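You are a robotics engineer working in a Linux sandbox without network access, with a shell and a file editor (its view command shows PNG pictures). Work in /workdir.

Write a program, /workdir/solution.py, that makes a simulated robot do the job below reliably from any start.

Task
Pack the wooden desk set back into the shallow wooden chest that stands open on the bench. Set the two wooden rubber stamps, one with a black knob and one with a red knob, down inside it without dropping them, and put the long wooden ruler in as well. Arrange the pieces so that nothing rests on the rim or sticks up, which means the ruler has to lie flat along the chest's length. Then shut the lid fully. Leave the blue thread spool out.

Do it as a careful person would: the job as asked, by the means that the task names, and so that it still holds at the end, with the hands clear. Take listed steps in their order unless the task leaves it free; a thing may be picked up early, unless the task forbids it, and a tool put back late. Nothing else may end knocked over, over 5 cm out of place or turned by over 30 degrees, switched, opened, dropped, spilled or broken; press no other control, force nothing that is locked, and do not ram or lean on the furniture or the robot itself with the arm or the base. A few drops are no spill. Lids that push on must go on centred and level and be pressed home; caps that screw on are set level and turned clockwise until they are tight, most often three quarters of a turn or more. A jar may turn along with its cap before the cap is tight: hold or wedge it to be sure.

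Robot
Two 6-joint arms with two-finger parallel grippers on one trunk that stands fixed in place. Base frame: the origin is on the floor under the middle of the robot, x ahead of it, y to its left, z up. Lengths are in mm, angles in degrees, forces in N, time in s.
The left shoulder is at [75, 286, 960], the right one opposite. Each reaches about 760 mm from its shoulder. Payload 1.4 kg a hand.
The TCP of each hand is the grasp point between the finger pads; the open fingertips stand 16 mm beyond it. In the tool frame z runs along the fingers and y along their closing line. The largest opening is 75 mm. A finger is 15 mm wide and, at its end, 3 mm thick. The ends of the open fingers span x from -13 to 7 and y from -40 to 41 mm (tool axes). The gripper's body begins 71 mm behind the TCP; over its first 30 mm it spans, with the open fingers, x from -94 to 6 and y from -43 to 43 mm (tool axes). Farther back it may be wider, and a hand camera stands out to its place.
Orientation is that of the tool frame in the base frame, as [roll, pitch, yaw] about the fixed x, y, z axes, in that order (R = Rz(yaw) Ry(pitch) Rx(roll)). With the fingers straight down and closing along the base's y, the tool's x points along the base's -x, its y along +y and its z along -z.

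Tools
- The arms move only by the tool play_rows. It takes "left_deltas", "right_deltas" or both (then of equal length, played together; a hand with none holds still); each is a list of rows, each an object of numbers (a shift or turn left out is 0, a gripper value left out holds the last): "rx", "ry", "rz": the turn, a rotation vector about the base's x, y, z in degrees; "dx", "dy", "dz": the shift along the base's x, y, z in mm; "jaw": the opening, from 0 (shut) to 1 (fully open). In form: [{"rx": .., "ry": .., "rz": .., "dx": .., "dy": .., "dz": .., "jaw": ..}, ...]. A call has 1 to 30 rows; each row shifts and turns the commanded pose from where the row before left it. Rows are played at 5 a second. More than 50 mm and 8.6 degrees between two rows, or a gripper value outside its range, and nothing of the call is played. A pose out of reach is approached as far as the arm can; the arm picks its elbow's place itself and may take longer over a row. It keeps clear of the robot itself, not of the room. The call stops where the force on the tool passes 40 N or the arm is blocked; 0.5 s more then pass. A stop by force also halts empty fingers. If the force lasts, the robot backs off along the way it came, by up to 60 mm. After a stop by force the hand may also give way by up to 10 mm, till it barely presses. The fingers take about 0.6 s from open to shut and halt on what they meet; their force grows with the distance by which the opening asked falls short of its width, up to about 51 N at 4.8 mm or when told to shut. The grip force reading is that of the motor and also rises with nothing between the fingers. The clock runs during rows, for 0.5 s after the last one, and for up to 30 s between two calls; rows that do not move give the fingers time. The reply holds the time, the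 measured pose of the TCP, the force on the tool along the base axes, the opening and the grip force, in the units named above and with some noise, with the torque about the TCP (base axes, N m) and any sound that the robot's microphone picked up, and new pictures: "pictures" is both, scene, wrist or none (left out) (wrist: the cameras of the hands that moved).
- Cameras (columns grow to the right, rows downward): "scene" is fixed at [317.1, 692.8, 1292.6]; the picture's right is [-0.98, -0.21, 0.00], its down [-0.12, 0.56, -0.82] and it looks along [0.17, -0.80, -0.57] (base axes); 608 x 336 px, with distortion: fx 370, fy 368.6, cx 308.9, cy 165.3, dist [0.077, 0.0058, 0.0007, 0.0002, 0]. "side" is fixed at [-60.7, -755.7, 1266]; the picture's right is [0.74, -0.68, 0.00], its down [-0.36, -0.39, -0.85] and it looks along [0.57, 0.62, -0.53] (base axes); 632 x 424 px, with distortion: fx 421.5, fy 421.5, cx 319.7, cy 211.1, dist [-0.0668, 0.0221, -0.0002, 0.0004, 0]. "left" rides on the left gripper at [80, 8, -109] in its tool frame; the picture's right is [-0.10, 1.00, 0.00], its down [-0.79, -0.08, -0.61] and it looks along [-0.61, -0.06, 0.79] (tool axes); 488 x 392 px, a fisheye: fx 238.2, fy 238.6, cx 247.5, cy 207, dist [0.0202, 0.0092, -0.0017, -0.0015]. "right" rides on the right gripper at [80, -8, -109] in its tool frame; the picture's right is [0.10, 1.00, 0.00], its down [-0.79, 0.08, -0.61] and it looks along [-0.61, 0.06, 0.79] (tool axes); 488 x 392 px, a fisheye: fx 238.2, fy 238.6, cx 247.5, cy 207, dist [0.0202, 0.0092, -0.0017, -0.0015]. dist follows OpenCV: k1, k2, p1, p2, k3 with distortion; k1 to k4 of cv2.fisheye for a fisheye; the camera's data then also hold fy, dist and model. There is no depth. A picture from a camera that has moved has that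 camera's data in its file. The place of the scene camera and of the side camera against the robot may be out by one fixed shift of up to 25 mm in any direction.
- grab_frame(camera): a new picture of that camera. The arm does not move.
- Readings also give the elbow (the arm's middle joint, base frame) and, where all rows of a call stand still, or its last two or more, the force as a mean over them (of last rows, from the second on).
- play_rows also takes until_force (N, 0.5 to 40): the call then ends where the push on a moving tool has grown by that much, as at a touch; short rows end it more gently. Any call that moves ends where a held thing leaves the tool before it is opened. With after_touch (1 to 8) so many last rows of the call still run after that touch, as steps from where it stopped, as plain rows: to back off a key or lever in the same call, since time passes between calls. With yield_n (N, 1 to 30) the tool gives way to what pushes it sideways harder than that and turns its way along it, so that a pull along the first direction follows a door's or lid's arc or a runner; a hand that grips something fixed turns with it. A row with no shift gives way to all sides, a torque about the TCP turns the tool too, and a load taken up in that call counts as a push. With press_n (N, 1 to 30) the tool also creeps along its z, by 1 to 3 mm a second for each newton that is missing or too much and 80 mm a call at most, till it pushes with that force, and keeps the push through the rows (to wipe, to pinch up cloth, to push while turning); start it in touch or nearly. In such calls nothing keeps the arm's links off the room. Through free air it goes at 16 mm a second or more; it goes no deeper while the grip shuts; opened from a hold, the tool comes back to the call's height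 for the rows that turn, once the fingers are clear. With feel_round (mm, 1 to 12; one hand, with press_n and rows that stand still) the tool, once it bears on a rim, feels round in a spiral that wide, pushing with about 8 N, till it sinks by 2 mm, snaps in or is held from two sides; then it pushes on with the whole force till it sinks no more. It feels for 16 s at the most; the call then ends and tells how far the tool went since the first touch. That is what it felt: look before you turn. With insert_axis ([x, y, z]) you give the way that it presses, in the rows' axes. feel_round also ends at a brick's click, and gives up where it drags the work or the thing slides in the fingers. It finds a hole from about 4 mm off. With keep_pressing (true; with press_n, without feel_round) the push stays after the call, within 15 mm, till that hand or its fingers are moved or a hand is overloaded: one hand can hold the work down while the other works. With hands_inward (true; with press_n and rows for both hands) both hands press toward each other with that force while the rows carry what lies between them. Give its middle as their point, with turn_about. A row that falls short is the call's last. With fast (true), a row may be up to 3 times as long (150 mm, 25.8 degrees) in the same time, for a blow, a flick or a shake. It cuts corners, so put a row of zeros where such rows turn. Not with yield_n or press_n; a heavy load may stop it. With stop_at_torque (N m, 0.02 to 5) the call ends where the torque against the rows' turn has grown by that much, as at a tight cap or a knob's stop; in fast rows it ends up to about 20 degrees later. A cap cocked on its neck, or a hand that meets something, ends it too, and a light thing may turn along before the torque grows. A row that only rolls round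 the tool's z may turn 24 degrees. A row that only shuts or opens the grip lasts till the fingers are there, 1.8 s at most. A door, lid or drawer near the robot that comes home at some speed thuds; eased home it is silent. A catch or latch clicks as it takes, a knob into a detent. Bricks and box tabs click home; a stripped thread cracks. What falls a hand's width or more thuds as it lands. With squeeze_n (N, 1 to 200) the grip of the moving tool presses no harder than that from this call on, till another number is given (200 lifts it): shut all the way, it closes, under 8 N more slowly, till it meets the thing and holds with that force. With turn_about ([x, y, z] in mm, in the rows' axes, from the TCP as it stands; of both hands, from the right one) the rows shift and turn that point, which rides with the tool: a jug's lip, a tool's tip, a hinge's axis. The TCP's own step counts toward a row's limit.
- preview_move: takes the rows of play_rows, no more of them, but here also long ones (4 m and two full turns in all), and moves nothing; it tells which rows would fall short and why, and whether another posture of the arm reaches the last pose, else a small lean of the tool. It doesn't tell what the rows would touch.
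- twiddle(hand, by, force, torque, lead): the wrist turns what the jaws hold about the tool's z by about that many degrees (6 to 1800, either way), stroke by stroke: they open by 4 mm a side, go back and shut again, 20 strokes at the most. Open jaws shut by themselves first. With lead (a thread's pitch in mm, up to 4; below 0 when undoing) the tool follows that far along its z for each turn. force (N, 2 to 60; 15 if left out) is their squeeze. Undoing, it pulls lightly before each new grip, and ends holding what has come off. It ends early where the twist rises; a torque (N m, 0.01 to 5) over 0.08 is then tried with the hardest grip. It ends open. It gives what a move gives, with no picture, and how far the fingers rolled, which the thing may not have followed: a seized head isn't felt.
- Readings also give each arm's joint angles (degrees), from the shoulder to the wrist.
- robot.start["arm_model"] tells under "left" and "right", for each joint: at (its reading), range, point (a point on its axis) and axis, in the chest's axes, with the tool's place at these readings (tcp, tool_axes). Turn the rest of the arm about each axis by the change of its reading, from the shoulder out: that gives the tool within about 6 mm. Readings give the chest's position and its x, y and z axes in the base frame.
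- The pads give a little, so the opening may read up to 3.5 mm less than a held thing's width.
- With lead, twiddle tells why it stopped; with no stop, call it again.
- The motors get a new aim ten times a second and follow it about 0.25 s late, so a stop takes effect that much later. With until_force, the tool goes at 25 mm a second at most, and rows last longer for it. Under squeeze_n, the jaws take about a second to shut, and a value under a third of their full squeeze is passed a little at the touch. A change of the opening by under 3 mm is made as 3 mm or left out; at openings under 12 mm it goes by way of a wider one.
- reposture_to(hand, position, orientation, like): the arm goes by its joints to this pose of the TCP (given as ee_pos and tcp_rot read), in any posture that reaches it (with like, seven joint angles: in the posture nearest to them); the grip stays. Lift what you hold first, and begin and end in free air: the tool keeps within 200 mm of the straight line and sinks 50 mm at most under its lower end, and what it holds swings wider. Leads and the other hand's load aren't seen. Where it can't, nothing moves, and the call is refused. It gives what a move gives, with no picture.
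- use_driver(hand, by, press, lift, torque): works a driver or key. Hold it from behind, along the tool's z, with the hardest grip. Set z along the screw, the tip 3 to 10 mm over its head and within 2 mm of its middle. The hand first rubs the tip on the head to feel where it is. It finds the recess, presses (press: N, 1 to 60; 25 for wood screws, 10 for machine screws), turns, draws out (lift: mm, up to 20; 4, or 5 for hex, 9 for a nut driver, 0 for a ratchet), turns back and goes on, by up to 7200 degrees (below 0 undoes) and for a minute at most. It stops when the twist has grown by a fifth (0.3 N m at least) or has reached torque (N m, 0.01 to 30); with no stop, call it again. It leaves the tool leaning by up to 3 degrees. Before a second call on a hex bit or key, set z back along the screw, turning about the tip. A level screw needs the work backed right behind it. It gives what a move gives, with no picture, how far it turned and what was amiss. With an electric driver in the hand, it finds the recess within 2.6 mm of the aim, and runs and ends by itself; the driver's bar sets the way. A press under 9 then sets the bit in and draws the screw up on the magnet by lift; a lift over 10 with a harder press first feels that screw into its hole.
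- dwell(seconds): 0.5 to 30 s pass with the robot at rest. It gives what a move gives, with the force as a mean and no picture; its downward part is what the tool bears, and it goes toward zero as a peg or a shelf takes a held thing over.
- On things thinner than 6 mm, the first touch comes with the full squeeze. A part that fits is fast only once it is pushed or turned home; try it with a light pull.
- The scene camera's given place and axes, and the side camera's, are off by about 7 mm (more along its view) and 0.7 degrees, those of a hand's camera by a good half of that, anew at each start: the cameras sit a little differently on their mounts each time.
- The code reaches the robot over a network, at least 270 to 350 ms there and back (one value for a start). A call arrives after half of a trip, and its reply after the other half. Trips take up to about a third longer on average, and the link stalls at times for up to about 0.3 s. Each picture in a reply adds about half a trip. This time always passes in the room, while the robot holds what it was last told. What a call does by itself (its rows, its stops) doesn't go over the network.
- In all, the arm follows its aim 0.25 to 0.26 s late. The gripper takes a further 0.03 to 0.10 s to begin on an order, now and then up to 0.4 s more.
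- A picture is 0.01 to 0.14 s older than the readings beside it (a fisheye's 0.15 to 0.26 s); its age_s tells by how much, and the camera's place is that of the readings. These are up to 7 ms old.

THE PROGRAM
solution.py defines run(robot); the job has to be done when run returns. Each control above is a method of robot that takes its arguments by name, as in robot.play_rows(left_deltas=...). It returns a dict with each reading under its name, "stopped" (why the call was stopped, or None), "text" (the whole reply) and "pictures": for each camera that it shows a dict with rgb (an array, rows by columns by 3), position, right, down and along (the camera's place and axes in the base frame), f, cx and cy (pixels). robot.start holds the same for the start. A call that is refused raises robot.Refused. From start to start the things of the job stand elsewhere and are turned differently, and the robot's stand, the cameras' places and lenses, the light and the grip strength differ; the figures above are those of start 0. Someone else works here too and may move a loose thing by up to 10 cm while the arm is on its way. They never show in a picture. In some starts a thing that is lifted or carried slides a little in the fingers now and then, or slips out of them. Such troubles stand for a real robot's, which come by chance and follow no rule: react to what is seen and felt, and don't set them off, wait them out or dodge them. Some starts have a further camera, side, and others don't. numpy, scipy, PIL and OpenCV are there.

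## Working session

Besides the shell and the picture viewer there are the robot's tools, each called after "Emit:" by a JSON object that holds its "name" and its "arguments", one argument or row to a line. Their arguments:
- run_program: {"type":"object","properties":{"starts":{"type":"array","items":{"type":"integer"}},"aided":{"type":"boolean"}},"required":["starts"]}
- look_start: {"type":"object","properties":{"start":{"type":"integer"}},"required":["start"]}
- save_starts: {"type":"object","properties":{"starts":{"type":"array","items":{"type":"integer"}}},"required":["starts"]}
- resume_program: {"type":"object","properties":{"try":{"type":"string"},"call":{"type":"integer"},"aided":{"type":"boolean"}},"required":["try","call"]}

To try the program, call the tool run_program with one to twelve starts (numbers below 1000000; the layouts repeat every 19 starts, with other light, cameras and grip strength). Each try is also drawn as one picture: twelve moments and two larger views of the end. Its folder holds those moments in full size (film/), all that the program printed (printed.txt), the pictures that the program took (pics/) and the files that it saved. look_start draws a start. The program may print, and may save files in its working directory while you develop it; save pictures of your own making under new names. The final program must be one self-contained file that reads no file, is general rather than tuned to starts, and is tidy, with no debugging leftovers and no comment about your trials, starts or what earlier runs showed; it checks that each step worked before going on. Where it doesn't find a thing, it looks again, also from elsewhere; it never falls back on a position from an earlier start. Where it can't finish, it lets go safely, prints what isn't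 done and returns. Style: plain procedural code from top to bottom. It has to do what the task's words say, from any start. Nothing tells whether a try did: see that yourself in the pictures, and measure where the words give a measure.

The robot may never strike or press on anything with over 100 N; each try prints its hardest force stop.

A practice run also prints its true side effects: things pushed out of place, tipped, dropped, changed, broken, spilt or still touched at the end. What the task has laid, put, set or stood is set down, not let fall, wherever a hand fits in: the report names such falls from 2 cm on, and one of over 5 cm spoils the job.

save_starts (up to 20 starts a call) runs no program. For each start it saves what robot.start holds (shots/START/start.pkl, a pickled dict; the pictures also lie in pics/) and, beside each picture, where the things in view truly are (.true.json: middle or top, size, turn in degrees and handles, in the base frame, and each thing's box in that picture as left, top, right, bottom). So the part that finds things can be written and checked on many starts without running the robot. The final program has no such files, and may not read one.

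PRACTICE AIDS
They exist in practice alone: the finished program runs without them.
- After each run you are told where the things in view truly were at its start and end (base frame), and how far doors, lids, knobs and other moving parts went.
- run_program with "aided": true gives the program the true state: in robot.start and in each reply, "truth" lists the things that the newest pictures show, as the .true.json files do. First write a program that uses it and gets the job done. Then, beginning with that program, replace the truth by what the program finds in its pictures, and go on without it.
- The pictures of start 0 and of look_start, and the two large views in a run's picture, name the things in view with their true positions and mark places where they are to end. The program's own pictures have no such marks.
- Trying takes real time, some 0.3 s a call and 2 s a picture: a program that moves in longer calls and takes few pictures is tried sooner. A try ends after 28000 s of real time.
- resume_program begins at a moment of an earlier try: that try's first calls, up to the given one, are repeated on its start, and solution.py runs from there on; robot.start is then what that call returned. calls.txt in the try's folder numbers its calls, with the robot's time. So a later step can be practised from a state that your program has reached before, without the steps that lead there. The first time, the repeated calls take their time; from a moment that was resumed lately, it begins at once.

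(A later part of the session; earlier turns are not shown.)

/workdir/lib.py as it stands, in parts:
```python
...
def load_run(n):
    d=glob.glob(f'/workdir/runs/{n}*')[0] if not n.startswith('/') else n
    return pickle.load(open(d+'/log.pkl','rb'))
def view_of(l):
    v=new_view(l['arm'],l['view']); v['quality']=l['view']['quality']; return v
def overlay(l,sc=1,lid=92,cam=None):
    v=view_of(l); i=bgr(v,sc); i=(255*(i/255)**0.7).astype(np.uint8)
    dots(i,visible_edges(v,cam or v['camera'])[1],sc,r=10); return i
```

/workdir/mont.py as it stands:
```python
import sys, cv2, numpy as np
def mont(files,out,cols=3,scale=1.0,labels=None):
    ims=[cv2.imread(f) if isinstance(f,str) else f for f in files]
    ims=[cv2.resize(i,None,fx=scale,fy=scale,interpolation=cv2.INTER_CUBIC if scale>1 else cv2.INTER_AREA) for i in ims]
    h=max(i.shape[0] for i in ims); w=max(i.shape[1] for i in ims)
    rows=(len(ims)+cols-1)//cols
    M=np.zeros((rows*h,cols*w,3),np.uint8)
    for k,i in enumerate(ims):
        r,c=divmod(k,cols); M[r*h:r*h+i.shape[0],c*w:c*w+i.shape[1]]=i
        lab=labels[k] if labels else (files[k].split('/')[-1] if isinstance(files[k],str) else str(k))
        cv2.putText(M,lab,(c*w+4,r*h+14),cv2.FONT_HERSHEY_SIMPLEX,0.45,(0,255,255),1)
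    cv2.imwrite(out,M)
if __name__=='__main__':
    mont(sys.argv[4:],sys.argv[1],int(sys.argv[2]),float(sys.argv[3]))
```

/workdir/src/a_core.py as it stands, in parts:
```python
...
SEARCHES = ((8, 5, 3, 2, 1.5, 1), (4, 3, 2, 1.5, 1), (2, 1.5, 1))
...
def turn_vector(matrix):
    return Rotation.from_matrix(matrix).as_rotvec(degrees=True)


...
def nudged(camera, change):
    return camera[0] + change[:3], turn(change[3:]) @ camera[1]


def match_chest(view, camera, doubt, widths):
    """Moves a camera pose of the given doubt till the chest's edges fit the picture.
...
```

```bash
cd /workdir && cat src/e_job.py
```

```text
# ------------------------------------------------------------------ looking about

def obstacles(things, without=None):
    """The chest's walls and lid, the bounds of the free bench and the upright things, as boxes."""
    boxes = chest_boxes()
    boxes[4] = ([0, WORK_END - 100, 0], [400, 100, 250], np.eye(3))
    boxes.append(([BACKREST + 50, 0, 0], [50, 1000, 450], np.eye(3)))
    for name in (*COLOURS, "spool"):
        if name != without and things[name] is not None:
            boxes.append((things[name], [17, 17, SPOOL_HEIGHT if name == "spool" else STAMP_HEIGHT], np.eye(3)))
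    return boxes


def take_turn(arms, arm):
    """Clears the work area for this arm."""
    for other in arms.values():
        if other is not arm:
            park(other)


def look_at(arms, arm, x, y, height=210, swing=0, lean=5):
    """A view of a place from well above, or from as near to that as the arm gets."""
    take_turn(arms, arm)
    heading = heading_to(arm, np.array([x, y, 0.0]))
    for back in range(0, 400, 20):
        pos = np.array([x, y, height]) - back * turn(heading * Z) @ X
        rot = pointing(heading + swing, max(lean, min(back / 2, 20)))
        if strain(arm, pos, rot) < 0:
            break
    travel(arm, pos, rot, 15)
    view = look(arm)
    if view["quality"] < GOOD_MATCH and abs(y) < HALF_Y:
        find_chest(arm, view)
    return view


def seek_chest(arms, arm):
    """Looks ahead from one place after another till the chest is recognised."""
    take_turn(arms, arm)
    rise(arm)
    for ahead, inward, lean in ((220, 150, 5), (260, 230, 15), (260, 30, 15), (300, 130, 25)):
        pos = arm["base"] + [ahead, -inward * np.sign(arm["base"][1]), 20]
        go(arm, *true_pose(arm, pos, pointing(0, lean), arm["errors"]), 20)
        view = look(arm)
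        find_chest(arm, view)
        if view["quality"] > FAIR_MATCH:
            return
    raise Unfinished("the open chest is nowhere to be seen")


def get_bearings(arms, arm):
    """Learns the arm's errors from views of the whole chest, with the wrist turned between them."""
    side = np.sign(arm["base"][1])
    poses = ((-60, 120, 330, 0, 5), (-60, 200, 250, -50, 15), (-50, 150, 220, 0, 25))
    for _ in range(3):
        views = [look_at(arms, arm, x, y * side, height, swing * side, lean) for x, y, height, swing, lean in poses]
        if min(view["quality"] for view in views[1:]) > FAIR_MATCH:
            return
        seek_chest(arms, arm)
    raise Unfinished("the chest is not seen clearly enough")


def note(arm, view, things, names):
    """Updates the places of these things and of the spool from a view; returns those not seen."""
    spool, unseen = find_spool(arm, view), []
    if spool is not None:
        things["spool"] = spool
    for name in names:
        seen = find_ruler(arm, view, things[name]) if name == "ruler" else find_stamp(arm, view, name, things[name])
        if seen is None:
            unseen.append(name)
        else:
            things[name] = seen
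    return unseen


def survey(arms, things, names, lookouts):
    """Looks from one place after another till these things are seen; the rest count as lost."""
    for side, x, y in lookouts:
        if names:
            names = note(arms[side], look_at(arms, arms[side], x, y), things, names)
    things.update(dict.fromkeys(names))


def locate(arms, things, name):
    """Searches the bench and the chest for a thing whose place is not known."""
    if things[name] is None:
        survey(arms, things, [name], BENCH_LOOKOUTS[:1] + CHEST_LOOKOUTS + BENCH_LOOKOUTS[1:])
    if things[name] is None:
        raise Unfinished(f"the {name}{' stamp' * (name in COLOURS)} is nowhere to be seen")


def look_back(arm, things, name):
    """Lifts the hand and sees where the thing now is."""
    rise(arm)
    if note(arm, look(arm), things, [name]):
        things[name] = None


def still_there(arm, things, name, within=25):
    """Looks again from close by; True if the thing is about where it was thought to be."""
    before = things[name]
    return not note(arm, look(arm), things, [name]) and np.linalg.norm(things[name] - before) < within


# ------------------------------------------------------------------ carrying

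def safest(plans):
    """Of plans that each begin with their risk, the rest of the safest one; None if none can be done."""
    best = min(plans, key=lambda plan: plan[0], default=(np.inf,))
    return best[1:] if best[0] < np.inf else None


def grip(arm, width, squeeze):
    """Shuts the fingers; True if they hold something of this width."""
    set_jaw(arm, 0, 1, squeeze)
    play(arm, [{"dx": 0.0}] * 2)
    return abs(arm["gap"] - width) < 3.5


def lower(arm, pos, rot):
    """Lets the load down to a pose, against the joints' friction, till it is there or stands just above."""
    above = np.inf
    for _ in range(5):
        arrived = move(arm, pos - 2 * Z, rot, 4)
        before, above = above, tool_pose(arm)[0][2] - pos[2]
        if not arrived or above < 2.5 or before - 1.5 < above < 9:
            return


def line_up(arm, pos, rot):
    """Goes to a pose and checks on the chest from there, or if that is no good from higher up; True if it is known."""
    if travel(arm, pos, rot) and look(arm)["quality"] > FAIR_MATCH:
        return True
    travel(arm, pos + [-40, 0, 130], rot, 20)
    view = look(arm)
    if view["quality"] < GOOD_MATCH:
        find_chest(arm, view)
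    return view["quality"] > FAIR_MATCH and travel(arm, pos, rot)


def carry(arm, pos, rot, approach):
    """Brings the held thing to a pose by way of these offsets; failing that, back to where it was, and False."""
    width, home = arm["gap"], tool_pose(arm)
    ease_off(arm, 14)
    shift(arm, 40 * Z, 8)
    for _ in range(2):
        if line_up(arm, pos + approach[0], rot) and all(go(arm, pos + step, rot, 4.5, 12) for step in approach[1:]):
            lower(arm, pos, rot)
            return arm["gap"] > width - 8
        if arm["gap"] < width - 8:
            return False
    travel(arm, home[0] + 30 * Z, home[1])
    lower(arm, *home)
    return False


# ------------------------------------------------------------------ stamps

def knob_hold(arm, place, lean, boxes):
    """The risk and tool axes of the safest hold with this lean on a stamp that stands at this place."""
    hand, pos, heading = hand_points(STAMP_GAP), place + KNOB_HEIGHT * Z, heading_to(arm, place)
    holds = [(swing, pointing(heading + swing, lean)) for swing in range(-75, 76, 15)]
    return min(((risk(arm, pos, rot, hand, boxes) + abs(swing) / 75 + lean / 30, rot) for swing, rot in holds),
               key=lambda hold: hold[0])


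def plan_stamp(arms, things, colour):
    """The safest arm, axes at the pick, spot and axes there, or None. The spot may be a relay."""
    boxes, place = obstacles(things, colour), things[colour]
    taken = [things[c] for c in COLOURS if things[c] is not None]
    plans = []
    for arm, other in itertools.permutations(arms.values()):
        picks = {lean: knob_hold(arm, place, lean, boxes) for lean in STAMP_LEANS}
        leans = [lean for lean in STAMP_LEANS if picks[lean][0] < np.inf]
        for x, y in (*STAMP_SPOTS, *RELAY_SPOTS):
            spot = np.array([x, y, FLOOR])
            if not leans or any(np.linalg.norm(spot - stamp) < 80 for stamp in taken):
                continue
            onward = 0 if stamp_packed(spot) else 2 + min(knob_hold(other, spot, k, boxes)[0] for k in STAMP_LEANS)
            for lean in leans:
                put_risk, put = knob_hold(arm, spot, lean, boxes)
                plans.append((picks[lean][0] + put_risk + onward, arm, picks[lean][1], spot, put))
    return safest(plans)


def pick_stamp(arm, things, colour, rot):
    """Closes in on the knob, looking again at each stage, and grips it; True if it is held."""
    set_jaw(arm, STAMP_GAP)
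    if not travel(arm, things[colour] + (KNOB_HEIGHT + 90) * Z, rot):
        return False
    for height in (35, 0):
        if not still_there(arm, things, colour):
            return False
        pos = things[colour] + (KNOB_HEIGHT + height) * Z
        if not go(arm, np.r_[pos[:2], tool_pose(arm)[0][2]], rot, 4, 15) or not go(arm, pos, rot, 2.5, 15):
            return False
    if still_there(arm, things, colour):
        go(arm, things[colour] + KNOB_HEIGHT * Z, rot, 4, 15)
    return grip(arm, 2 * KNOB_RADIUS, 25)


def stamp_packed(place):
    return place is not None and in_chest(place) and place[0] > STAMP_SPOTS[0][0] - 20


def pack_stamp(arms, things, colour):
    for _ in range(8):
        locate(arms, things, colour)
        if stamp_packed(things[colour]):
            return
        plan = plan_stamp(arms, things, colour)
        if plan is None:
            things.update({colour: None, "spool": None})
            continue
        arm, pick, spot, put = plan
        take_turn(arms, arm)
        if pick_stamp(arm, things, colour, pick):
            held_at = tool_pose(arm)[0][2] - things[colour][2]
            if carry(arm, spot + held_at * Z, put, ((0, 0, 30), (0, 0, 12))):
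                things[colour] = spot
        set_jaw(arm, STAMP_GAP, 4)
        look_back(arm, things, colour)
    raise Unfinished(f"the {colour} stamp could not be set in its place")


# ------------------------------------------------------------------ ruler

def ruler_line(ruler):
    """Points along the middle of a ruler, which is given as x, y, z and heading."""
    return ruler[:3] + np.linspace(-0.5, 0.5, 25)[:, None] * RULER_LENGTH * (turn(ruler[3] * Z) @ X)


def pinch_pose(ruler, off, lean, roll=0.0):
    """The pose that has the fingertips at the edges of a ruler, off its middle by so much."""
    rot = pointing(ruler[3], lean, -roll)
    return ruler[:3] - off * turn(ruler[3] * Z) @ X - TIP * rot[:, 2], rot


def laying(x, roll):
    """Where the ruler is let go, at this x, when the hand is rolled toward the robot by so much."""
    return np.array([x, WALL - HALF_Y + END_ROOM + RULER_LENGTH / 2,
                     FLOOR + 3 + RULER_WIDTH / 2 * np.sin(np.radians(roll)), 90])


def plan_ruler(arm, things, drags):
    """The safest place to take the ruler from, the hold on it, and x and roll for laying it, or None.

    The more often it has been drawn already, the sooner the place where it lies will do.
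    """
    hand, narrow = hand_points(RULER_GAP), hand_points(RULER_WIDTH + 10)
    boxes, ruler = obstacles(things), things["ruler"]
    places = [(-2 - 10 * drags, 0, ruler)]
    for x, heading in itertools.product(range(-70, 51, 5), (90, 82)):
        goal = np.array([x, DRAG_Y, 0, heading])
        room = clearance(ruler_line(goal), boxes[4:]) - RULER_WIDTH / 2
        if room > 1:
            places.append((30 / room + np.linalg.norm((goal - ruler) * [1, 1, 0, 6]) / 40, 8, goal))
    plans = []
    for hold in RULER_HOLDS:
        put_risk, x, roll = min((risk(arm, *pinch_pose(laying(x, roll), *hold, roll), narrow, boxes) + roll / 15 + x / 50,
                                 x, roll) for x in range(-60, -15, 4) for roll in range(0, 31, 5))
        for effort, allowance, place in places:
            pick_risk = risk(arm, *pinch_pose(place, *hold), hand, boxes, allowance)
            plans.append((pick_risk + put_risk + effort + hold[0] / 100, place, hold, x, roll))
    return safest(plans)


def land_at_ruler(arm, things, pose_at):
    """Closes in on the ruler and presses the fingertips down by it; False if it has moved meanwhile.

    The last bit is a swing about the shoulder, for the soft arm skids outward when it is sent straight down.
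    """
    pos, rot = pose_at(things["ruler"])
    up = swing_way(arm, pos)
    if not travel(arm, pos + 20 * up + 58 * Z, rot):
        return False
    for within in (25, 8):
        if camera_pose(arm, arm["errors"])[0][2] > LOWEST_VIEW and not still_there(arm, things, "ruler", within):
            return False
        pos, rot = pose_at(things["ruler"])
        arrived = go(arm, pos + 20 * up, rot, 3, 15)
    return arrived and all(move(arm, pos - depth * up, rot, 6) for depth in (4, 8))


def drag_pose(arm, ruler, beyond):
    """The least leaning pose in easy reach that has both fingertips so far beyond the ruler's middle line."""
    for lean in (25, 32, 38):
        rot = pointing(ruler[3] - 90, lean)
        pos = ruler[:3] + turn(ruler[3] * Z) @ [0, -beyond, 3] - TIP * rot[:, 2]
        if strain(arm, pos, rot) < -10:
            break
    return pos, rot


def drag_ruler(arm, things, goal):
    """Draws the ruler over the bench: by its far edge where that does it, else with the fingertips on its top."""
    way = goal - things["ruler"]
    hooked = abs(way[1]) < 12 - way[0] and strain(arm, *drag_pose(arm, things["ruler"], HOOK_LANDING)) < 3
    set_jaw(arm, FULL_GAP)
    if not land_at_ruler(arm, things, lambda ruler: drag_pose(arm, ruler, hooked * HOOK_LANDING - 4)):
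        return
    ruler, (pos, rot) = things["ruler"], tool_pose(arm)
    tip = (pos + TIP * rot[:, 2] - ruler[:3]) @ turn(ruler[3] * Z)
    if hooked:
        tip[1] = -HOOK_TOUCH
    poses = []
    for place in (ruler, goal):
        axes = turn((place[3] - ruler[3]) * Z) @ rot
        poses.append((place[:3] + turn(place[3] * Z) @ tip - TIP * axes[:, 2], axes))
    play(arm, rows_through(arm, poses, 6))
    ease_off(arm, 50)
    things["ruler"] = goal


def pinch_ruler(arm, things, hold):
    """Takes the ruler by its long edges; True if it is held."""
    set_jaw(arm, RULER_GAP)
    if not land_at_ruler(arm, things, lambda ruler: pinch_pose(ruler, *hold)):
        return False
    held = grip(arm, RULER_WIDTH - 1, 40)
    ease_off(arm, 30)
    return held


def ruler_packed(ruler):
    return ruler is not None and in_chest(ruler_line(ruler)[1:-1]).all() and abs(ruler[3] - 90) < 20


def pack_ruler(arms, things):
    arm, drags = arms["right"], 0
    for _ in range(10):
        locate(arms, things, "ruler")
        if ruler_packed(things["ruler"]):
            return
        plan = plan_ruler(arm, things, drags)
        if plan is None:
            things.update(ruler=None, spool=None)
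            continue
        place, hold, x, roll = plan
        take_turn(arms, arm)
        drags = 0 if place is things["ruler"] else drags + 1
        if drags:
            drag_ruler(arm, things, place)
        elif pinch_ruler(arm, things, hold):
            if carry(arm, *pinch_pose(laying(x, roll), *hold, roll), ((0, 25, 110), (0, 25, 60), (0, 0, 14))):
                things["ruler"] = laying(x, roll)
        set_jaw(arm, max(arm["gap"], RULER_WIDTH + 10), 3)
        look_back(arm, things, "ruler")
    raise Unfinished("the ruler could not be laid in the chest")


# ------------------------------------------------------------------ lid

def fork(rot, y, lid):
    """The place and opening at which the lid's free edge lies loosely between the fingers."""
    inward, _, outward = turn(lid * Y).T
    along, bite = unit(rot[:, 2] * [1, 0, 1]), np.interp(lid, *np.transpose(BITES))
    side, across = np.sign(along @ outward), np.cross(along, Y)
    gap = (2 * LID_HALF[2] + SLACK + bite * abs(along @ outward)) / (along @ inward)
    corner = HINGE + turn(lid * Y) @ (LID_MIDDLE + LID_HALF * [-1, 0, side]) + y * Y
    return corner + bite * along - side * (gap - SLACK) / 2 * across - TIP * rot[:, 2], gap


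def fork_on_rim(rot, y, gap, x):
    """The place at which the lower fingertip bears lightly on the front rim, at this x."""
    across = np.cross(unit(rot[:, 2] * [1, 0, 1]), Y)
    return np.array([x, y, RIM + 4]) + gap / 2 * across - TIP * rot[:, 2]


def plan_fork(arms):
    """The arm, tool axes and place along the lid that reach best through its whole swing."""
    plans = []
    for arm, lean, tilt, y in itertools.product(arms.values(), (37, 41, 45), (-10, -20), (70, 110, 150, 190)):
        side = np.sign(arm["base"][1])
        rot = turn(-lean * Y) @ pointing(-90 * side, tilt)
        path = [fork(rot, y * side, lid)[0] for lid in (LID_OPEN, 60, 45, 30, 15)]
        path += [path[0] + 55 * Z, fork_on_rim(rot, y * side, 60, -HALF_X - 16)]
        plans.append((max(-8, *(strain(arm, pos, rot) for pos in path)) - lean / 2, arm, rot, y * side))
    return min(plans, key=lambda plan: plan[0])[1:]


def straddle_lid(arm, rot, y):
    """Brings the open fingers down on both sides of the lid's free edge; True if they got there."""
    set_jaw(arm, FULL_GAP)
    pos = fork(rot, y, LID_OPEN)[0] - 2 * X
    return (all(line_up(arm, pos + [back, 0, 70], rot) for back in (-60, -10))
            and go(arm, pos + 37 * Z, rot, 3, 12) and go(arm, pos, rot, 4, 10))


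def lower_lid(arm, rot, y):
    """Swings the lid down between the fingers, then lets it slide off the lower one."""
    for lid in (88, 82, 76, 70, 62, 54, 46, 38, 30, 22, 15, 9, 5):
        pos, gap = fork(rot, y, lid)
        if gap > arm["gap"]:
            set_jaw(arm, gap, 1)
        move(arm, pos, rot, 10)
        set_jaw(arm, gap, 1)
    move(arm, fork_on_rim(rot, y, arm["gap"], 6 - HALF_X), rot, 2)
    shift(arm, [-42, 0, -10], 1.5)
    move(arm, np.array([15 - HALF_X, y, CLEAR_HEIGHT + 10]), turn(25 * Y) @ rot, 15)


def press_lid(arm, y):
    """Presses lightly on the lid near its free edge; returns how far above shut the fingers stop."""
    top = np.array([-90, y, HINGE[2] + LID_MIDDLE[2] + LID_HALF[2]])
    rot = min((pointing(heading_to(arm, top), lean) for lean in (5, 15, 25)), key=lambda axes: strain(arm, top, axes))
    set_jaw(arm, 20)
    travel(arm, top - TIP * rot[:, 2] + 60 * Z, rot)
    move(arm, top - TIP * rot[:, 2] - 22 * Z, rot, 6)
    pos, rot = tool_pose(arm)
    shift(arm, 70 * Z)
    return (pos + TIP * rot[:, 2] - top)[2]


def shut_lid(arms):
    for _ in range(3):
        arm, rot, y = plan_fork(arms)
        take_turn(arms, arm)
        if straddle_lid(arm, rot, y):
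            lower_lid(arm, rot, y)
            height = press_lid(arm, y)
            if height > 12:
                raise Unfinished("something keeps the lid from shutting")
            if height > -8:
                return
        shift(arm, [-40, 0, 60])
        get_bearings(arms, arm)
    raise Unfinished("the lid is still open")


# ------------------------------------------------------------------ the job

def pack(arms):
    """Puts the stamps and the ruler in, till a look into the chest shows all three in place."""
    things = dict.fromkeys((*COLOURS, "ruler", "spool"))
    survey(arms, things, [*COLOURS, "ruler"], BENCH_LOOKOUTS)
    for _ in range(3):
        for colour in COLOURS:
            pack_stamp(arms, things, colour)
        pack_ruler(arms, things)
        survey(arms, things, [*COLOURS, "ruler"], CHEST_LOOKOUTS)
        if ruler_packed(things["ruler"]) and all(stamp_packed(things[colour]) for colour in COLOURS):
            return
    raise Unfinished("the pieces do not all lie in the chest")


def run(robot):
    arms = {side: new_arm(robot, side) for side in ("left", "right")}
    try:
        for side, arm in arms.items():
            view = new_view(arm, robot.start["pictures"][side])
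            arm["tips_found"] = find_fingertips(arm, view)
            find_chest(arm, view)
            if view["quality"] < FAIR_MATCH:
                seek_chest(arms, arm)
        for arm in arms.values():
            get_bearings(arms, arm)
        pack(arms)
        shut_lid(arms)
        print("Done: the stamps and the ruler are in the chest, and its lid is shut.")
    except (Unfinished, robot.Refused) as reason:
        print(f"Not done: {reason}; the lid is not shut.")
    for arm in arms.values():
        park(arm)
```

```bash
cd /workdir && cat dev/log.py build.sh ed.py mkexp.py lib.py x1.py; ls; ls runs 2>/dev/null | tail -30
```

```text
# ---- development harness
import pickle as _pk, sys as _sys
_LOG=[]; _S={'truth':{}, 'c':None,'looks':[]}
np.set_printoptions(linewidth=200,suppress=True,precision=1)
def _digest(r):
    T=r.get('truth') if isinstance(r,dict) else None
    if not T: return
    t=_S['truth']
    for e in T:
        if e['name']=='silverware chest' and 'top' in e and _S['c'] is None: _S['c']=np.array([*e['top'][:2],455.])
    c=_S['c']; st=[e for e in T if e['name']=='rubber stamp']; _S['now']=set()
    for i,e in enumerate(st):
        p=np.array(e['centre'])-c
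        if len(st)==2: n=COLOURS[i]
        else: n=min(COLOURS,key=lambda k:np.linalg.norm(t[k]['p']-p) if k in t else 1e9)
        t[n]=dict(p=p,yaw=e['yaw'],tilt=e['tilt'],foot=e['foot_top_z'][0]-455); _S['now'].add(n)
    for e in T:
        if e['name']=='ruler': t['ruler']=dict(p=np.array(e['centre'])-c,yaw=e['yaw'],tilt=e['tilt'],foot=e['foot_top_z'][0]-455); _S['now'].add('ruler')
        if e['name']=='silverware chest lid': t['lid']=e['now']
        if e['name']=='silverware chest' and 'top' in e: t['chest']=(np.array(e['top'][:2])-c[:2],e['yaw'])
def _state():
    t=_S['truth']
    return ' '.join('%s(%d,%d,%d y%d t%d)'%(n[:2],*t[n]['p'][:2],t[n]['foot'],t[n]['yaw'],t[n]['tilt']) for n in('black','red','ruler') if n in t)+(' lid %s'%t['lid'] if 'lid' in t else '')+(' CHEST %s %s'%t['chest'] if 'chest' in t and (np.abs(t['chest'][0]).max()>0 or t['chest'][1]!=-90) else '')
class _Robot:
    def __init__(s,r): s.r=r; s.start=r.start; s.Refused=r.Refused; _digest(r.start); s.n=0
    def __getattr__(s,name):
        def f(**k):
            r=getattr(s.r,name)(**k); s.n+=1; _digest(r); _S['t']=r.get('t',_S.get('t')); _S['n']=s.n
            if r.get('stopped'): _p('STOP',r['stopped'][8:90],_state())
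            _watch()
            for l in r.get('text','').split('\n'):
                if 'heard' in l: _p('HEARD',l[l.index('heard'):][:80])
                elif ':' not in l[:24] and 'joints allow' not in l and 'picture' not in l and 'stopped' not in l and l.strip(): _p('NOTE',l[:170])
            _LOG.append((name,k,{a:b for a,b in r.items() if a!='pictures'}))
            return r
        return f
_OUT=[]
def _watch():
    t=_S['truth']; old=_S.setdefault('old',{})
    for n in('black','red','ruler'):
        if n in t:
            o=old.get(n); old[n]=t[n]
            if o and o['foot']<15 and t[n]['foot']<15 and np.linalg.norm(o['p']-t[n]['p'])>15: _p('MOVED',n,o['p'][:2],t[n]['p'][:2],t[n]['yaw'])
            if o and t[n]['tilt']>14 and abs(o['tilt']-t[n]['tilt'])>6 and n!='ruler': _p('TILT',n,t[n]['tilt'])
def _p(*a): _OUT.append('[%s %s] '%(_S.get('n',0),_S.get('t',0))+' '.join(str(x) for x in a))
def _short(x):
    if isinstance(x,dict): return x['side'] if 'side' in x else ('%.2f/%.2f'%(x.get('dbg',0),x.get('dbg2',0)) if 'rgb' in x else '')
    if isinstance(x,np.ndarray): return str(x) if x.ndim==1 else 'R'
    if isinstance(x,(list,tuple)): return '('+','.join(_short(y) for y in x)+')' if len(x)<8 else '..'
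    if isinstance(x,float): return '%.1f'%x
    return '' if callable(x) else str(x)
def _trace(name):
    f=globals()[name]
    def g(*a,**k):
        r=f(*a,**k); arm=a[0] if isinstance(a[0],dict) and 'side' in a[0] else None
        _p(name,*[_short(x) for x in a if not isinstance(x,list)],'->',_short(r),('at %s gap %s'%(tool_pose(arm)[0],arm['gap'])) if arm and 'find' not in name else ''); return r
    globals()[name]=g
_look=look
def look(arm,*a,**k):
    p0=tool_pose(arm)[0]; v=_look(arm,*a,**k); p1=tool_pose(arm)[0]
    _S['looks'].append(dict(n=_S['n'],arm={k:v for k,v in arm.items() if k!='robot'},view={k:x for k,x in v.items() if k in('rgb','f','fy','cx','cy','dist','camera','quality')},truth={k:x for k,x in _S['truth'].items()},caller=_sys._getframe(1).f_code.co_name))
    _p('  look#%d'%(len(_S['looks'])-1),arm['side'],p1,'q %.2f'%v['quality'],'inn',p1-p0,'gap',arm['gap'],_state()); return v
_go=go
def go(arm,pos,rot,*a,**k):
    n=_S.get('n',0); r=_go(arm,pos,rot,*a,**k); p,R=tool_pose(arm)
    _p('    go',pos,r,'calls',_S.get('n',0)-n,'err',p-pos,turn_vector(R@rot.T)); return r
for _n in _TRACE: _trace(_n)
_run=run
def run(robot):
    try: _run(_Robot(robot))
    finally:
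        _p('END',_state()); open('trace.txt','w').write('\n'.join(_OUT)+'\n')
        _pk.dump(dict(log=_LOG,looks=_S['looks'],c=_S['c']),open('log.pkl','wb'))
        print('t',_S.get('t'),'calls',_S.get('n'),'looks',len(_S['looks']),[l[:110] for l in _OUT if any(w in l for w in('STOP','HEARD','NOTE','MOVED','TILT'))][:8])
#!/bin/bash
# build.sh final | dev | stub
cd /workdir
cat src/[a-z]_*.py > solution.py
[ "$1" = final ] && exit
[ "$1" = stub ] && cat dev/stubs.py >> solution.py
echo "_TRACE=[n for n in 'plan_stamp pick_stamp carry lower plan_ruler land_at_ruler drag_ruler pinch_ruler straddle_lid lower_lid find_stamp find_ruler plan_fork press_lid find_chest find_fingertips $2'.split() if n in globals()]" >> solution.py
cat dev/log.py >> solution.py
import re
def sub(path,old,new):
    s=open(path).read(); assert s.count(old)==1,(path,old,s.count(old)); open(path,'w').write(s.replace(old,new))
def fn(path,name,new):
    s=open(path).read(); m=re.search(r'^def %s\(.*?(?=^\n\n(?:def |# ---|class )|\Z)'%name,s,re.S|re.M); assert m,name
    open(path,'w').write(s[:m.start()]+new.lstrip('\n')+s[m.end():])
A,B,C,D,E=('src/'+n+'.py' for n in('a_core','b_find','c_move','d_things','e_job'))
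# mkexp.py RUN CALL body.py : solution.py = sources + arm state at that call + experiment body
from lib import *
import subprocess
D=load_run(sys.argv[1]); n=int(sys.argv[2]); arms={}
for l in D['looks']:
    if l['n']<=n: arms[l['arm']['side']]=l['arm']
subprocess.run(['./build.sh','final'])
s=open('solution.py').read()
st={k:dict(side=k,base=a['base'].tolist(),errors=a['errors'].tolist(),doubt=a['doubt'].tolist(),m0=a['mount'][0].tolist(),m1=a['mount'][1].tolist()) for k,a in arms.items()}
s+='''

_ST=%r
_C=np.array(%r)
np.set_printoptions(linewidth=200,suppress=True,precision=1)
def restore(robot):
    arms={}
    for k,a in _ST.items():
        arm=dict(robot=robot,side=k,base=np.array(a['base']),errors=np.array(a['errors']),doubt=np.array(a['doubt']),mount=(np.array(a['m0']),np.array(a['m1'])),tips_found=True)
        take_readings(arm,robot.start); arms[k]=arm
    return arms
_play=play; _T={}
def play(arm,rows,**k):
    r=_play(arm,rows,**k); _T['r']=r
    for e in r.get('truth',[]):
        if e['name']=='ruler': _T['ruler']=np.r_[(np.array(e['centre'])-_C)[:2],0,e['yaw']%%180]
    return r
def show(arm,label=''):
    r=_T['r']; pos,rot=tool_pose(arm); sd=arm['side']
    print(label,'tip',pos+TIP*rot[:,2],'J',np.array(r[sd+'_joint angles'])[[1,3,4]],'F',np.array(r[sd+'_ft_force']),arm['gap'],'ru',_T.get('ruler',np.zeros(4))[[0,1,3]],(r['stopped'] or '')[18:70])
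'''%(st,D['c'].tolist())+open(sys.argv[3]).read()
open('solution.py','w').write(s)
import glob,pickle,sys,time
for f in sorted(glob.glob('/workdir/src/[a-z]_*.py')): exec(compile(open(f).read(),f,'exec'))
from mont import mont
np.set_printoptions(linewidth=200,suppress=True,precision=1)
def bgr(pic,sc=1):
    i=np.ascontiguousarray(pic['rgb'][...,::-1])
    return cv2.resize(i,None,fx=sc,fy=sc,interpolation=cv2.INTER_CUBIC) if sc!=1 else i.copy()
def dots(i,uv,sc=1,col=(0,255,0),r=14):
    for u in np.reshape(uv,(-1,2)):
        if np.abs(u).max()<3000: cv2.circle(i,tuple((((u+.5)*sc-.5)*16).astype(int)),r,col,-1,cv2.LINE_AA,4)
    return i
def load_start(s): return pickle.load(open(f'/workdir/shots/{s}/start.pkl','rb'))
def chest_of(s):
    import json
    for f in glob.glob(f'/workdir/shots/{s}/pics/*.true.json'):
        d=json.load(open(f)); d=d if isinstance(d,list) else d.get('things',d.get('truth'))
        for t in d:
            if t['name']=='silverware chest': return np.array([*t['top'][:2],455.])

class FakeRobot:
    def __init__(s,start): s.start=start
def load_run(n):
    d=glob.glob(f'/workdir/runs/{n}*')[0] if not n.startswith('/') else n
    return pickle.load(open(d+'/log.pkl','rb'))
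def view_of(l):
    v=new_view(l['arm'],l['view']); v['quality']=l['view']['quality']; return v
def overlay(l,sc=1,lid=92,cam=None):
    v=view_of(l); i=bgr(v,sc); i=(255*(i/255)**0.7).astype(np.uint8)
    dots(i,visible_edges(v,cam or v['camera'])[1],sc,r=10); return i
def give(arm,pos):
    way=pos-arm["base"]-arm["errors"][6:9]
    return unit(np.cross(way,np.cross(Z,way)))
def run(robot):
    arm=restore(robot)['right']; play(arm,[{"dx":0.}]); show(arm,'start')
    for lean,off,press in ((38,-4,18),(33,-4,18),(44,24,18),(38,-2,18),(44,-2,12),(28,0,18)):
        ruler=_T['ruler']; rot=pointing(ruler[3]-90,lean); pos=ruler[:3]+[off,0,5]-TIP*rot[:,2]; u=give(arm,pos)
        print('== lean',lean,'off',off,'strain',strain(arm,pos,rot))
        go(arm,pos+70*Z,rot,8)
        move(arm,pos+25*u,rot,10); show(arm,'hover')
        move(arm,pos-press*u,rot,6); show(arm,'press')
        for i in range(2):
            play(arm,[{"dx":-4.}]*3); show(arm,'drag')
        shift(arm,35*u+30*Z,10); show(arm,'lift')
RC.pkl
RR.pkl
V.pkl
V2.pkl
__pycache__
base.py
build.sh
dev
dump.py
e1.py
e10.py
e2.py
e3.py
e4.py
e5.py
e6.py
e7.py
e8.py
e9.py
ed.py
fitb.py
fitg.py
fitk.py
kin.py
lib.py
mkexp.py
mont.py
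ov.py
pics
runs
search.py
search2.py
shots
show.sh
sol_dev016.py
solution.py
src
src_old_014
src_old_016
src_old_019
src_old_2107
start0
t1.py
t10.py
t11.py
t12.py
t13.py
t14.py
t15.py
t16.py
t17.py
t18.py
t19.py
t2.py
t20.py
t21.py
t22.py
t23.py
t24.py
t25.py
t26.py
t27.py
t28.py
t29.py
t3.py
t30.py
t31.py
t32.py
t33.py
t4.py
t40.py
t41.py
t42.py
t43.py
t44.py
t45.py
t46.py
t47.py
t48.py
t49.py
t5.py
t50.py
t51.py
t52.py
t53.py
t54.py
t55.py
t56.py
t57.py
t58.py
t59.py
t6.py
t60.py
t61.py
t62.py
t63.py
t64.py
t7.py
t8.py
t9.py
trk.py
trk2.py
v
vis.py
x1.py
019_start117
019_start118
019_start119
019_start121
019_start122
019_start124
019_start125
019_start126
019_start127
019_start128
019_start129
019_start130
020_start117
021_start117
022_start117
022_start120
022_start124
022_start125
022_start127
022_start129
023_start125
023_start129
023_start131
023_start132
023_start133
023_start134
023_start135
023_start136
023_start144
023_start146
```

```bash
cd /workdir && cp -r src src_old_023 && grep -v '    go' runs/023_start134/trace.txt | cut -c1-190 | head -90
```

```text
[0 0] find_fingertips left 0.00/0.00 -> True 
[0 0] find_chest left 0.00/0.00 -> None 
[0 0] find_fingertips right 0.00/0.00 -> True 
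[0 0] find_chest right 0.00/0.00 -> None 
[3 6.9]   look#0 left [-56.2 106.6 340.6] q 0.67 inn [  6.1 -12.2   7.4] gap 74.9 bl(-100,-325,0 y-90 t0) re(-100,-445,0 y-90 t0) ru(0,-425,0 y-90 t0) lid 92.0
[5 10.5]   look#1 left [-57.3 196.2 254.9] q 0.55 inn [-2.4 -4.6  2.6] gap 74.9 bl(-100,-325,0 y-90 t0) re(-100,-445,0 y-90 t0) ru(0,-425,0 y-90 t0) lid 92.0
[5 10.5] find_chest left 0.00/0.00 -> None 
[7 14.8]   look#2 left [-53.8 154.5 219.4] q 0.70 inn [-5.   2.5  0.6] gap 74.9 bl(-100,-325,0 y-90 t0) re(-100,-445,0 y-90 t0) ru(0,-425,0 y-90 t0) lid 92.0
[10 22.8]   look#3 right [ -90.4 -145.7  337.9] q 0.64 inn [-1.4  0.9  3.4] gap 74.9 bl(-100,-325,0 y-90 t0) re(-100,-445,0 y-90 t0) ru(0,-425,0 y-90 t0) lid 92.0
[12 26.6]   look#4 right [ -59.4 -195.8  252.9] q 0.67 inn [1.5 1.8 1.4] gap 74.9 bl(-100,-325,0 y-90 t0) re(-100,-445,0 y-90 t0) ru(0,-425,0 y-90 t0) lid 92.0
[14 30.3]   look#5 right [ -45.6 -151.4  224. ] q 0.65 inn [ 0.1 -0.4 -0. ] gap 74.9 bl(-100,-325,0 y-90 t0) re(-100,-445,0 y-90 t0) ru(0,-425,0 y-90 t0) lid 92.0
[17 35.4]   look#6 right [ -58.7 -398.2  207.8] q 0.65 inn [4.4 2.3 1.1] gap 74.9 bl(-100,-325,0 y-90 t0) re(-100,-445,0 y-90 t0) ru(0,-425,0 y-90 t0) lid 92.0
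[17 35.4] find_stamp right 0.72/0.54 black None -> [-100.  -330.1    0.7] 
[17 35.4] find_stamp right 0.83/0.58 red None -> [-100.6 -450.     0.6] 
[17 35.4] find_ruler right 1.55/0.58 None -> [  -0.  -434.     0.    90.3] 
[17 35.4] plan_stamp   black -> (left,R,[ 55.  -70.   13.5],R) 
[22 50.4]   look#7 left [-101.9 -329.2  148.6] q 0.25 inn [ 0.  -0.   0.1] gap 56.3 bl(-100,-325,0 y-90 t0) re(-100,-445,0 y-90 t0) ru(0,-425,0 y-90 t0) lid 92.0
[22 50.4] find_stamp left 0.56/0.49 black [-100.  -330.1    0.7] -> [ -86.5 -353.2    6.7] 
[22 50.4] pick_stamp left  black R -> False at [-101.9 -329.2  148.6] gap 56.3
[25 54.8]   look#8 left [-105.5 -325.6  162.4] q 0.41 inn [-0.1  0.1 -0.2] gap 56.3 bl(-100,-325,0 y-90 t0) re(-100,-445,0 y-90 t0) ru(0,-425,0 y-90 t0) lid 92.0
[25 54.8] find_stamp left 0.59/0.50 black [ -86.5 -353.2    6.7] -> [ -85.4 -353.4    6.5] 
[25 54.8] plan_stamp   black -> (right,R,[ -60.  -135.    13.5],R) 
[31 69.0]   look#9 right [ -84.4 -352.7  157.2] q 0.66 inn [ 0.5 -0.2  1. ] gap 56.0 bl(-100,-325,0 y-90 t0) re(-100,-445,0 y-90 t0) ru(0,-425,0 y-90 t0) lid 92.0
[31 69.0] find_stamp right 0.63/0.58 black [ -85.4 -353.4    6.5] -> [-102.2 -328.6    1.8] 
[31 69.0] pick_stamp right  black R -> False at [ -84.4 -352.7  157.2] gap 56.0
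[34 73.3]   look#10 right [ -88.4 -353.9  165. ] q 0.66 inn [-0.1  0.2 -0.2] gap 56.0 bl(-100,-325,0 y-90 t0) re(-100,-445,0 y-90 t0) ru(0,-425,0 y-90 t0) lid 92.0
[34 73.3] find_stamp right 0.67/0.58 black [-102.2 -328.6    1.8] -> [ -99.9 -327.4    1.6] 
[34 73.3] plan_stamp   black -> (left,R,[ 55.  -70.   13.5],R) 
[40 87.6]   look#11 left [ -99.9 -327.9  151.3] q 0.25 inn [ 0.2 -1.3  0.7] gap 56.3 bl(-100,-325,0 y-90 t0) re(-100,-445,0 y-90 t0) ru(0,-425,0 y-90 t0) lid 92.0
[40 87.6] find_stamp left 0.57/0.48 black [ -99.9 -327.4    1.6] -> [ -88.9 -351.1    8.3] 
[40 87.6] pick_stamp left  black R -> False at [ -99.9 -327.9  151.3] gap 56.3
[43 92.0]   look#12 left [-104.  -322.   160.6] q 0.31 inn [-0.1  0.   0. ] gap 56.3 bl(-100,-325,0 y-90 t0) re(-100,-445,0 y-90 t0) ru(0,-425,0 y-90 t0) lid 92.0
[43 92.0] find_stamp left 0.57/0.49 black [ -88.9 -351.1    8.3] -> [ -85.9 -353.2    7.1] 
[43 92.0] plan_stamp   black -> (right,R,[ -60.  -135.    13.5],R) 
[49 105.3]   look#13 right [ -84.9 -353.5  157.2] q 0.67 inn [ 0.4 -0.1  0.3] gap 56.0 bl(-100,-325,0 y-90 t0) re(-100,-445,0 y-90 t0) ru(0,-425,0 y-90 t0) lid 92.0
[49 105.3] find_stamp right 0.65/0.59 black [ -85.9 -353.2    7.1] -> [-101.2 -327.9    1.7] 
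[49 105.3] pick_stamp right  black R -> False at [ -84.9 -353.5  157.2] gap 56.0
[52 109.8]   look#14 right [ -89.4 -355.1  165.9] q 0.66 inn [ 0.   0.  -0.2] gap 56.0 bl(-100,-325,0 y-90 t0) re(-100,-445,0 y-90 t0) ru(0,-425,0 y-90 t0) lid 92.0
[52 109.8] find_stamp right 0.65/0.58 black [-101.2 -327.9    1.7] -> [-100.2 -327.5    1.4] 
[52 109.8] plan_stamp   black -> (left,R,[ 55.  -70.   13.5],R) 
[58 123.8]   look#15 left [-101.3 -328.5  151.4] q 0.25 inn [ 0.  -0.2  0.1] gap 56.3 bl(-100,-325,0 y-90 t0) re(-100,-445,0 y-90 t0) ru(0,-425,0 y-90 t0) lid 92.0
[58 123.8] find_stamp left 0.55/0.49 black [-100.2 -327.5    1.4] -> [ -87.2 -354.1    3.5] 
[58 123.8] pick_stamp left  black R -> False at [-101.3 -328.5  151.4] gap 56.3
[61 128.3]   look#16 left [-105.8 -322.9  160.2] q 0.32 inn [-0.1  0.  -0.1] gap 56.3 bl(-100,-325,0 y-90 t0) re(-100,-445,0 y-90 t0) ru(0,-425,0 y-90 t0) lid 92.0
[61 128.3] find_stamp left 0.58/0.49 black [ -87.2 -354.1    3.5] -> [ -85.6 -353.8    6.8] 
[61 128.3] plan_stamp   black -> (right,R,[ -60.  -135.    13.5],R) 
[67 141.8]   look#17 right [ -85.6 -353.2  156.7] q 0.66 inn [0.1 0.  0.2] gap 56.0 bl(-100,-325,0 y-90 t0) re(-100,-445,0 y-90 t0) ru(0,-425,0 y-90 t0) lid 92.0
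[67 141.8] find_stamp right 0.62/0.58 black [ -85.6 -353.8    6.8] -> [-100.3 -327.7    1.2] 
[67 141.8] pick_stamp right  black R -> False at [ -85.6 -353.2  156.7] gap 56.0
[70 146.1]   look#18 right [ -88.3 -354.2  165.4] q 0.66 inn [-0.2  0.5 -0.3] gap 56.0 bl(-100,-325,0 y-90 t0) re(-100,-445,0 y-90 t0) ru(0,-425,0 y-90 t0) lid 92.0
[70 146.1] find_stamp right 0.66/0.58 black [-100.3 -327.7    1.2] -> [-100.4 -328.1    2.2] 
[70 146.1] plan_stamp   black -> (left,R,[ 55.  -70.   13.5],R) 
[76 160.1]   look#19 left [ -99.6 -327.5  151.7] q 0.25 inn [ 0.  -0.1  0.1] gap 56.3 bl(-100,-325,0 y-90 t0) re(-100,-445,0 y-90 t0) ru(0,-425,0 y-90 t0) lid 92.0
[76 160.1] find_stamp left 0.55/0.49 black [-100.4 -328.1    2.2] -> [ -88.  -352.7    7.8] 
[76 160.1] pick_stamp left  black R -> False at [ -99.6 -327.5  151.7] gap 56.3
[79 164.5]   look#20 left [-103.7 -322.7  161.4] q 0.31 inn [-0.2 -0.2  0.1] gap 56.3 bl(-100,-325,0 y-90 t0) re(-100,-445,0 y-90 t0) ru(0,-425,0 y-90 t0) lid 92.0
[79 164.5] find_stamp left 0.62/0.49 black [ -88.  -352.7    7.8] -> [ -86.1 -353.3    6.9] 
[79 164.5] plan_stamp   black -> (right,R,[ -60.  -135.    13.5],R) 
[85 177.9]   look#21 right [ -85.9 -354.3  157.5] q 0.66 inn [0.  0.1 0.2] gap 56.0 bl(-100,-325,0 y-90 t0) re(-100,-445,0 y-90 t0) ru(0,-425,0 y-90 t0) lid 92.0
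[85 177.9] find_stamp right 0.65/0.59 black [ -86.1 -353.3    6.9] -> [-101.3 -327.7    1.6] 
[85 177.9] pick_stamp right  black R -> False at [ -85.9 -354.3  157.5] gap 56.0
[88 182.3]   look#22 right [ -89.4 -355.2  166.2] q 0.66 inn [-0.1  0.  -0.2] gap 56.0 bl(-100,-325,0 y-90 t0) re(-100,-445,0 y-90 t0) ru(0,-425,0 y-90 t0) lid 92.0
[88 182.3] find_stamp right 0.64/0.58 black [-101.3 -327.7    1.6] -> [ -99.4 -326.7    1.1] 
[90 186.7] END bl(-100,-325,0 y-90 t0) re(-100,-445,0 y-90 t0) ru(0,-425,0 y-90 t0) lid 92.0
```

```bash
cd /workdir && cat > t65.py <<'E'
from lib import *
D=load_run(sys.argv[1]); ids=[int(a) for a in sys.argv[2:]]
rng=np.random.default_rng(0); ims=[]
for i in ids:
    l=D['looks'][i]; v=view_of(l); cam=v['camera']; res=[]
    doubt=np.diag(np.array([12,12,12,2.5,2.5,2.5])**2)
    for k in range(14):
        c=nudged(cam,rng.normal(size=6)*np.array([8,8,8,1.5,1.5,1.5])*(k>0))
        for w in SEARCHES[:2]:
            ch,inf,q=match_chest(v,c,doubt,w); c2=nudged(c,ch)
            res.append((q,np.r_[c2[0]-cam[0],turn_vector(c2[1]@cam[1].T)],c2))
    res.sort(key=lambda r:-r[0])
    print(i,l['arm']['side'],'q was %.2f'%v['quality'],'errors',l['arm']['errors'])
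    for r in res[:3]+res[5:28:6]: print('   %.2f'%r[0],r[1])
    ims+= [overlay(l),overlay(l,cam=res[0][2])]
cv2.imwrite('v/a.png',np.vstack([np.hstack(ims[i:i+2]) for i in range(0,len(ims),2)]))
E
python3 t65.py 023_start134 0 1 2 7 8
```

```text
0 left q was 0.67 errors [  -2.7    0.     0.1    3.5   -1.5   -1.3 -522.7 -178.1 -445.5    2.9   -0.2   -1.2   -0.1    0.2    0.2]
   0.67 [ 2.2 -3.3  2.9  0.4  0.4  0.1]
   0.67 [ 1.9 -2.4  2.2  0.3  0.4  0. ]
   0.67 [ 1.9 -2.3  2.1  0.3  0.4  0. ]
   0.67 [ 1.4 -2.7  2.1  0.3  0.3  0.1]
   0.67 [ 1.6 -1.6  1.6  0.2  0.3  0. ]
   0.67 [ 1.5 -2.3  1.9  0.2  0.3  0.1]
   0.67 [ 1.2 -1.1  1.2  0.1  0.3  0. ]
1 left q was 0.55 errors [  -1.4    0.     0.2    3.5   -1.7    0.1 -522.2 -192.9 -442.6    2.3   -0.2   -0.7   -0.1    0.3    0.2]
   0.64 [ -7.7  17.7 -15.5  -1.8  -1.9  -0.1]
   0.64 [ -6.7  17.7 -14.2  -1.7  -1.7  -0.1]
   0.64 [ -6.5  17.7 -13.6  -1.7  -1.6  -0.1]
   0.63 [-0.4 17.1 -4.8 -1.2 -0.2 -0.1]
   0.59 [ -8.2   0.4 -14.8  -0.8  -2.   -0.1]
   0.54 [-0.9 17.1 -4.7 -1.2 -0.2 -0.1]
   0.47 [-1.1 -4.5  4.6  0.8 -0.2 -0. ]
2 left q was 0.70 errors [  -0.2    0.5    0.6    2.4   -1.5    1.4 -524.7 -198.9 -438.5    1.9    0.2   -0.2    0.     0.2    0.1]
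   0.74 [ -2.9  12.6 -11.3  -1.2  -1.1  -0.4]
   0.74 [ -2.9  12.6 -11.2  -1.2  -1.1  -0.4]
   0.74 [ -3.   11.5 -10.1  -1.   -1.   -0.3]
   0.74 [ -3.   11.7 -10.2  -1.   -1.   -0.4]
   0.74 [-3.  10.8 -9.2 -0.9 -1.  -0.3]
   0.74 [-3.   9.  -6.8 -0.7 -0.8 -0.2]
   0.73 [-3.   8.3 -6.1 -0.6 -0.7 -0.2]
7 left q was 0.25 errors [  -0.2    0.5    0.6    2.4   -1.5    1.4 -524.7 -198.9 -438.5    1.9    0.2   -0.2    0.     0.2    0.1]
   0.81 [ -2.3  18.  -13.4   0.1   0.3  -0.7]
   0.81 [ -2.2  18.  -13.6   0.1   0.3  -0.7]
   0.80 [ -2.6  18.  -13.3   0.    0.3  -0.7]
   0.79 [ -3.1  18.  -12.8   0.1   0.4  -0.7]
   0.34 [  3.1 -11.5  -8.3   0.1   0.9   4. ]
   0.31 [ 3.1 -9.3 -3.1 -1.3  1.4  3.2]
   0.26 [ 23.4   1.2 -10.3  -2.6  -1.1   0.9]
8 left q was 0.41 errors [  -0.2    0.5    0.6    2.4   -1.5    1.4 -524.7 -198.9 -438.5    1.9    0.2   -0.2    0.     0.2    0.1]
   0.82 [ -3.2  18.  -13.9   0.2   0.4  -0.7]
   0.82 [ -2.7  17.9 -14.9   0.2   0.3  -0.7]
   0.82 [ -2.7  17.9 -14.9   0.2   0.3  -0.7]
   0.82 [ -2.6  18.  -14.8   0.2   0.3  -0.7]
   0.45 [ 2.5 -7.5 -6.1  0.1  1.4  3.3]
   0.44 [ 2.1 -6.2 -2.2  0.1  1.9  3.1]
   0.43 [  2.7  -3.7 -20.2   0.1  -0.5   2.8]
```

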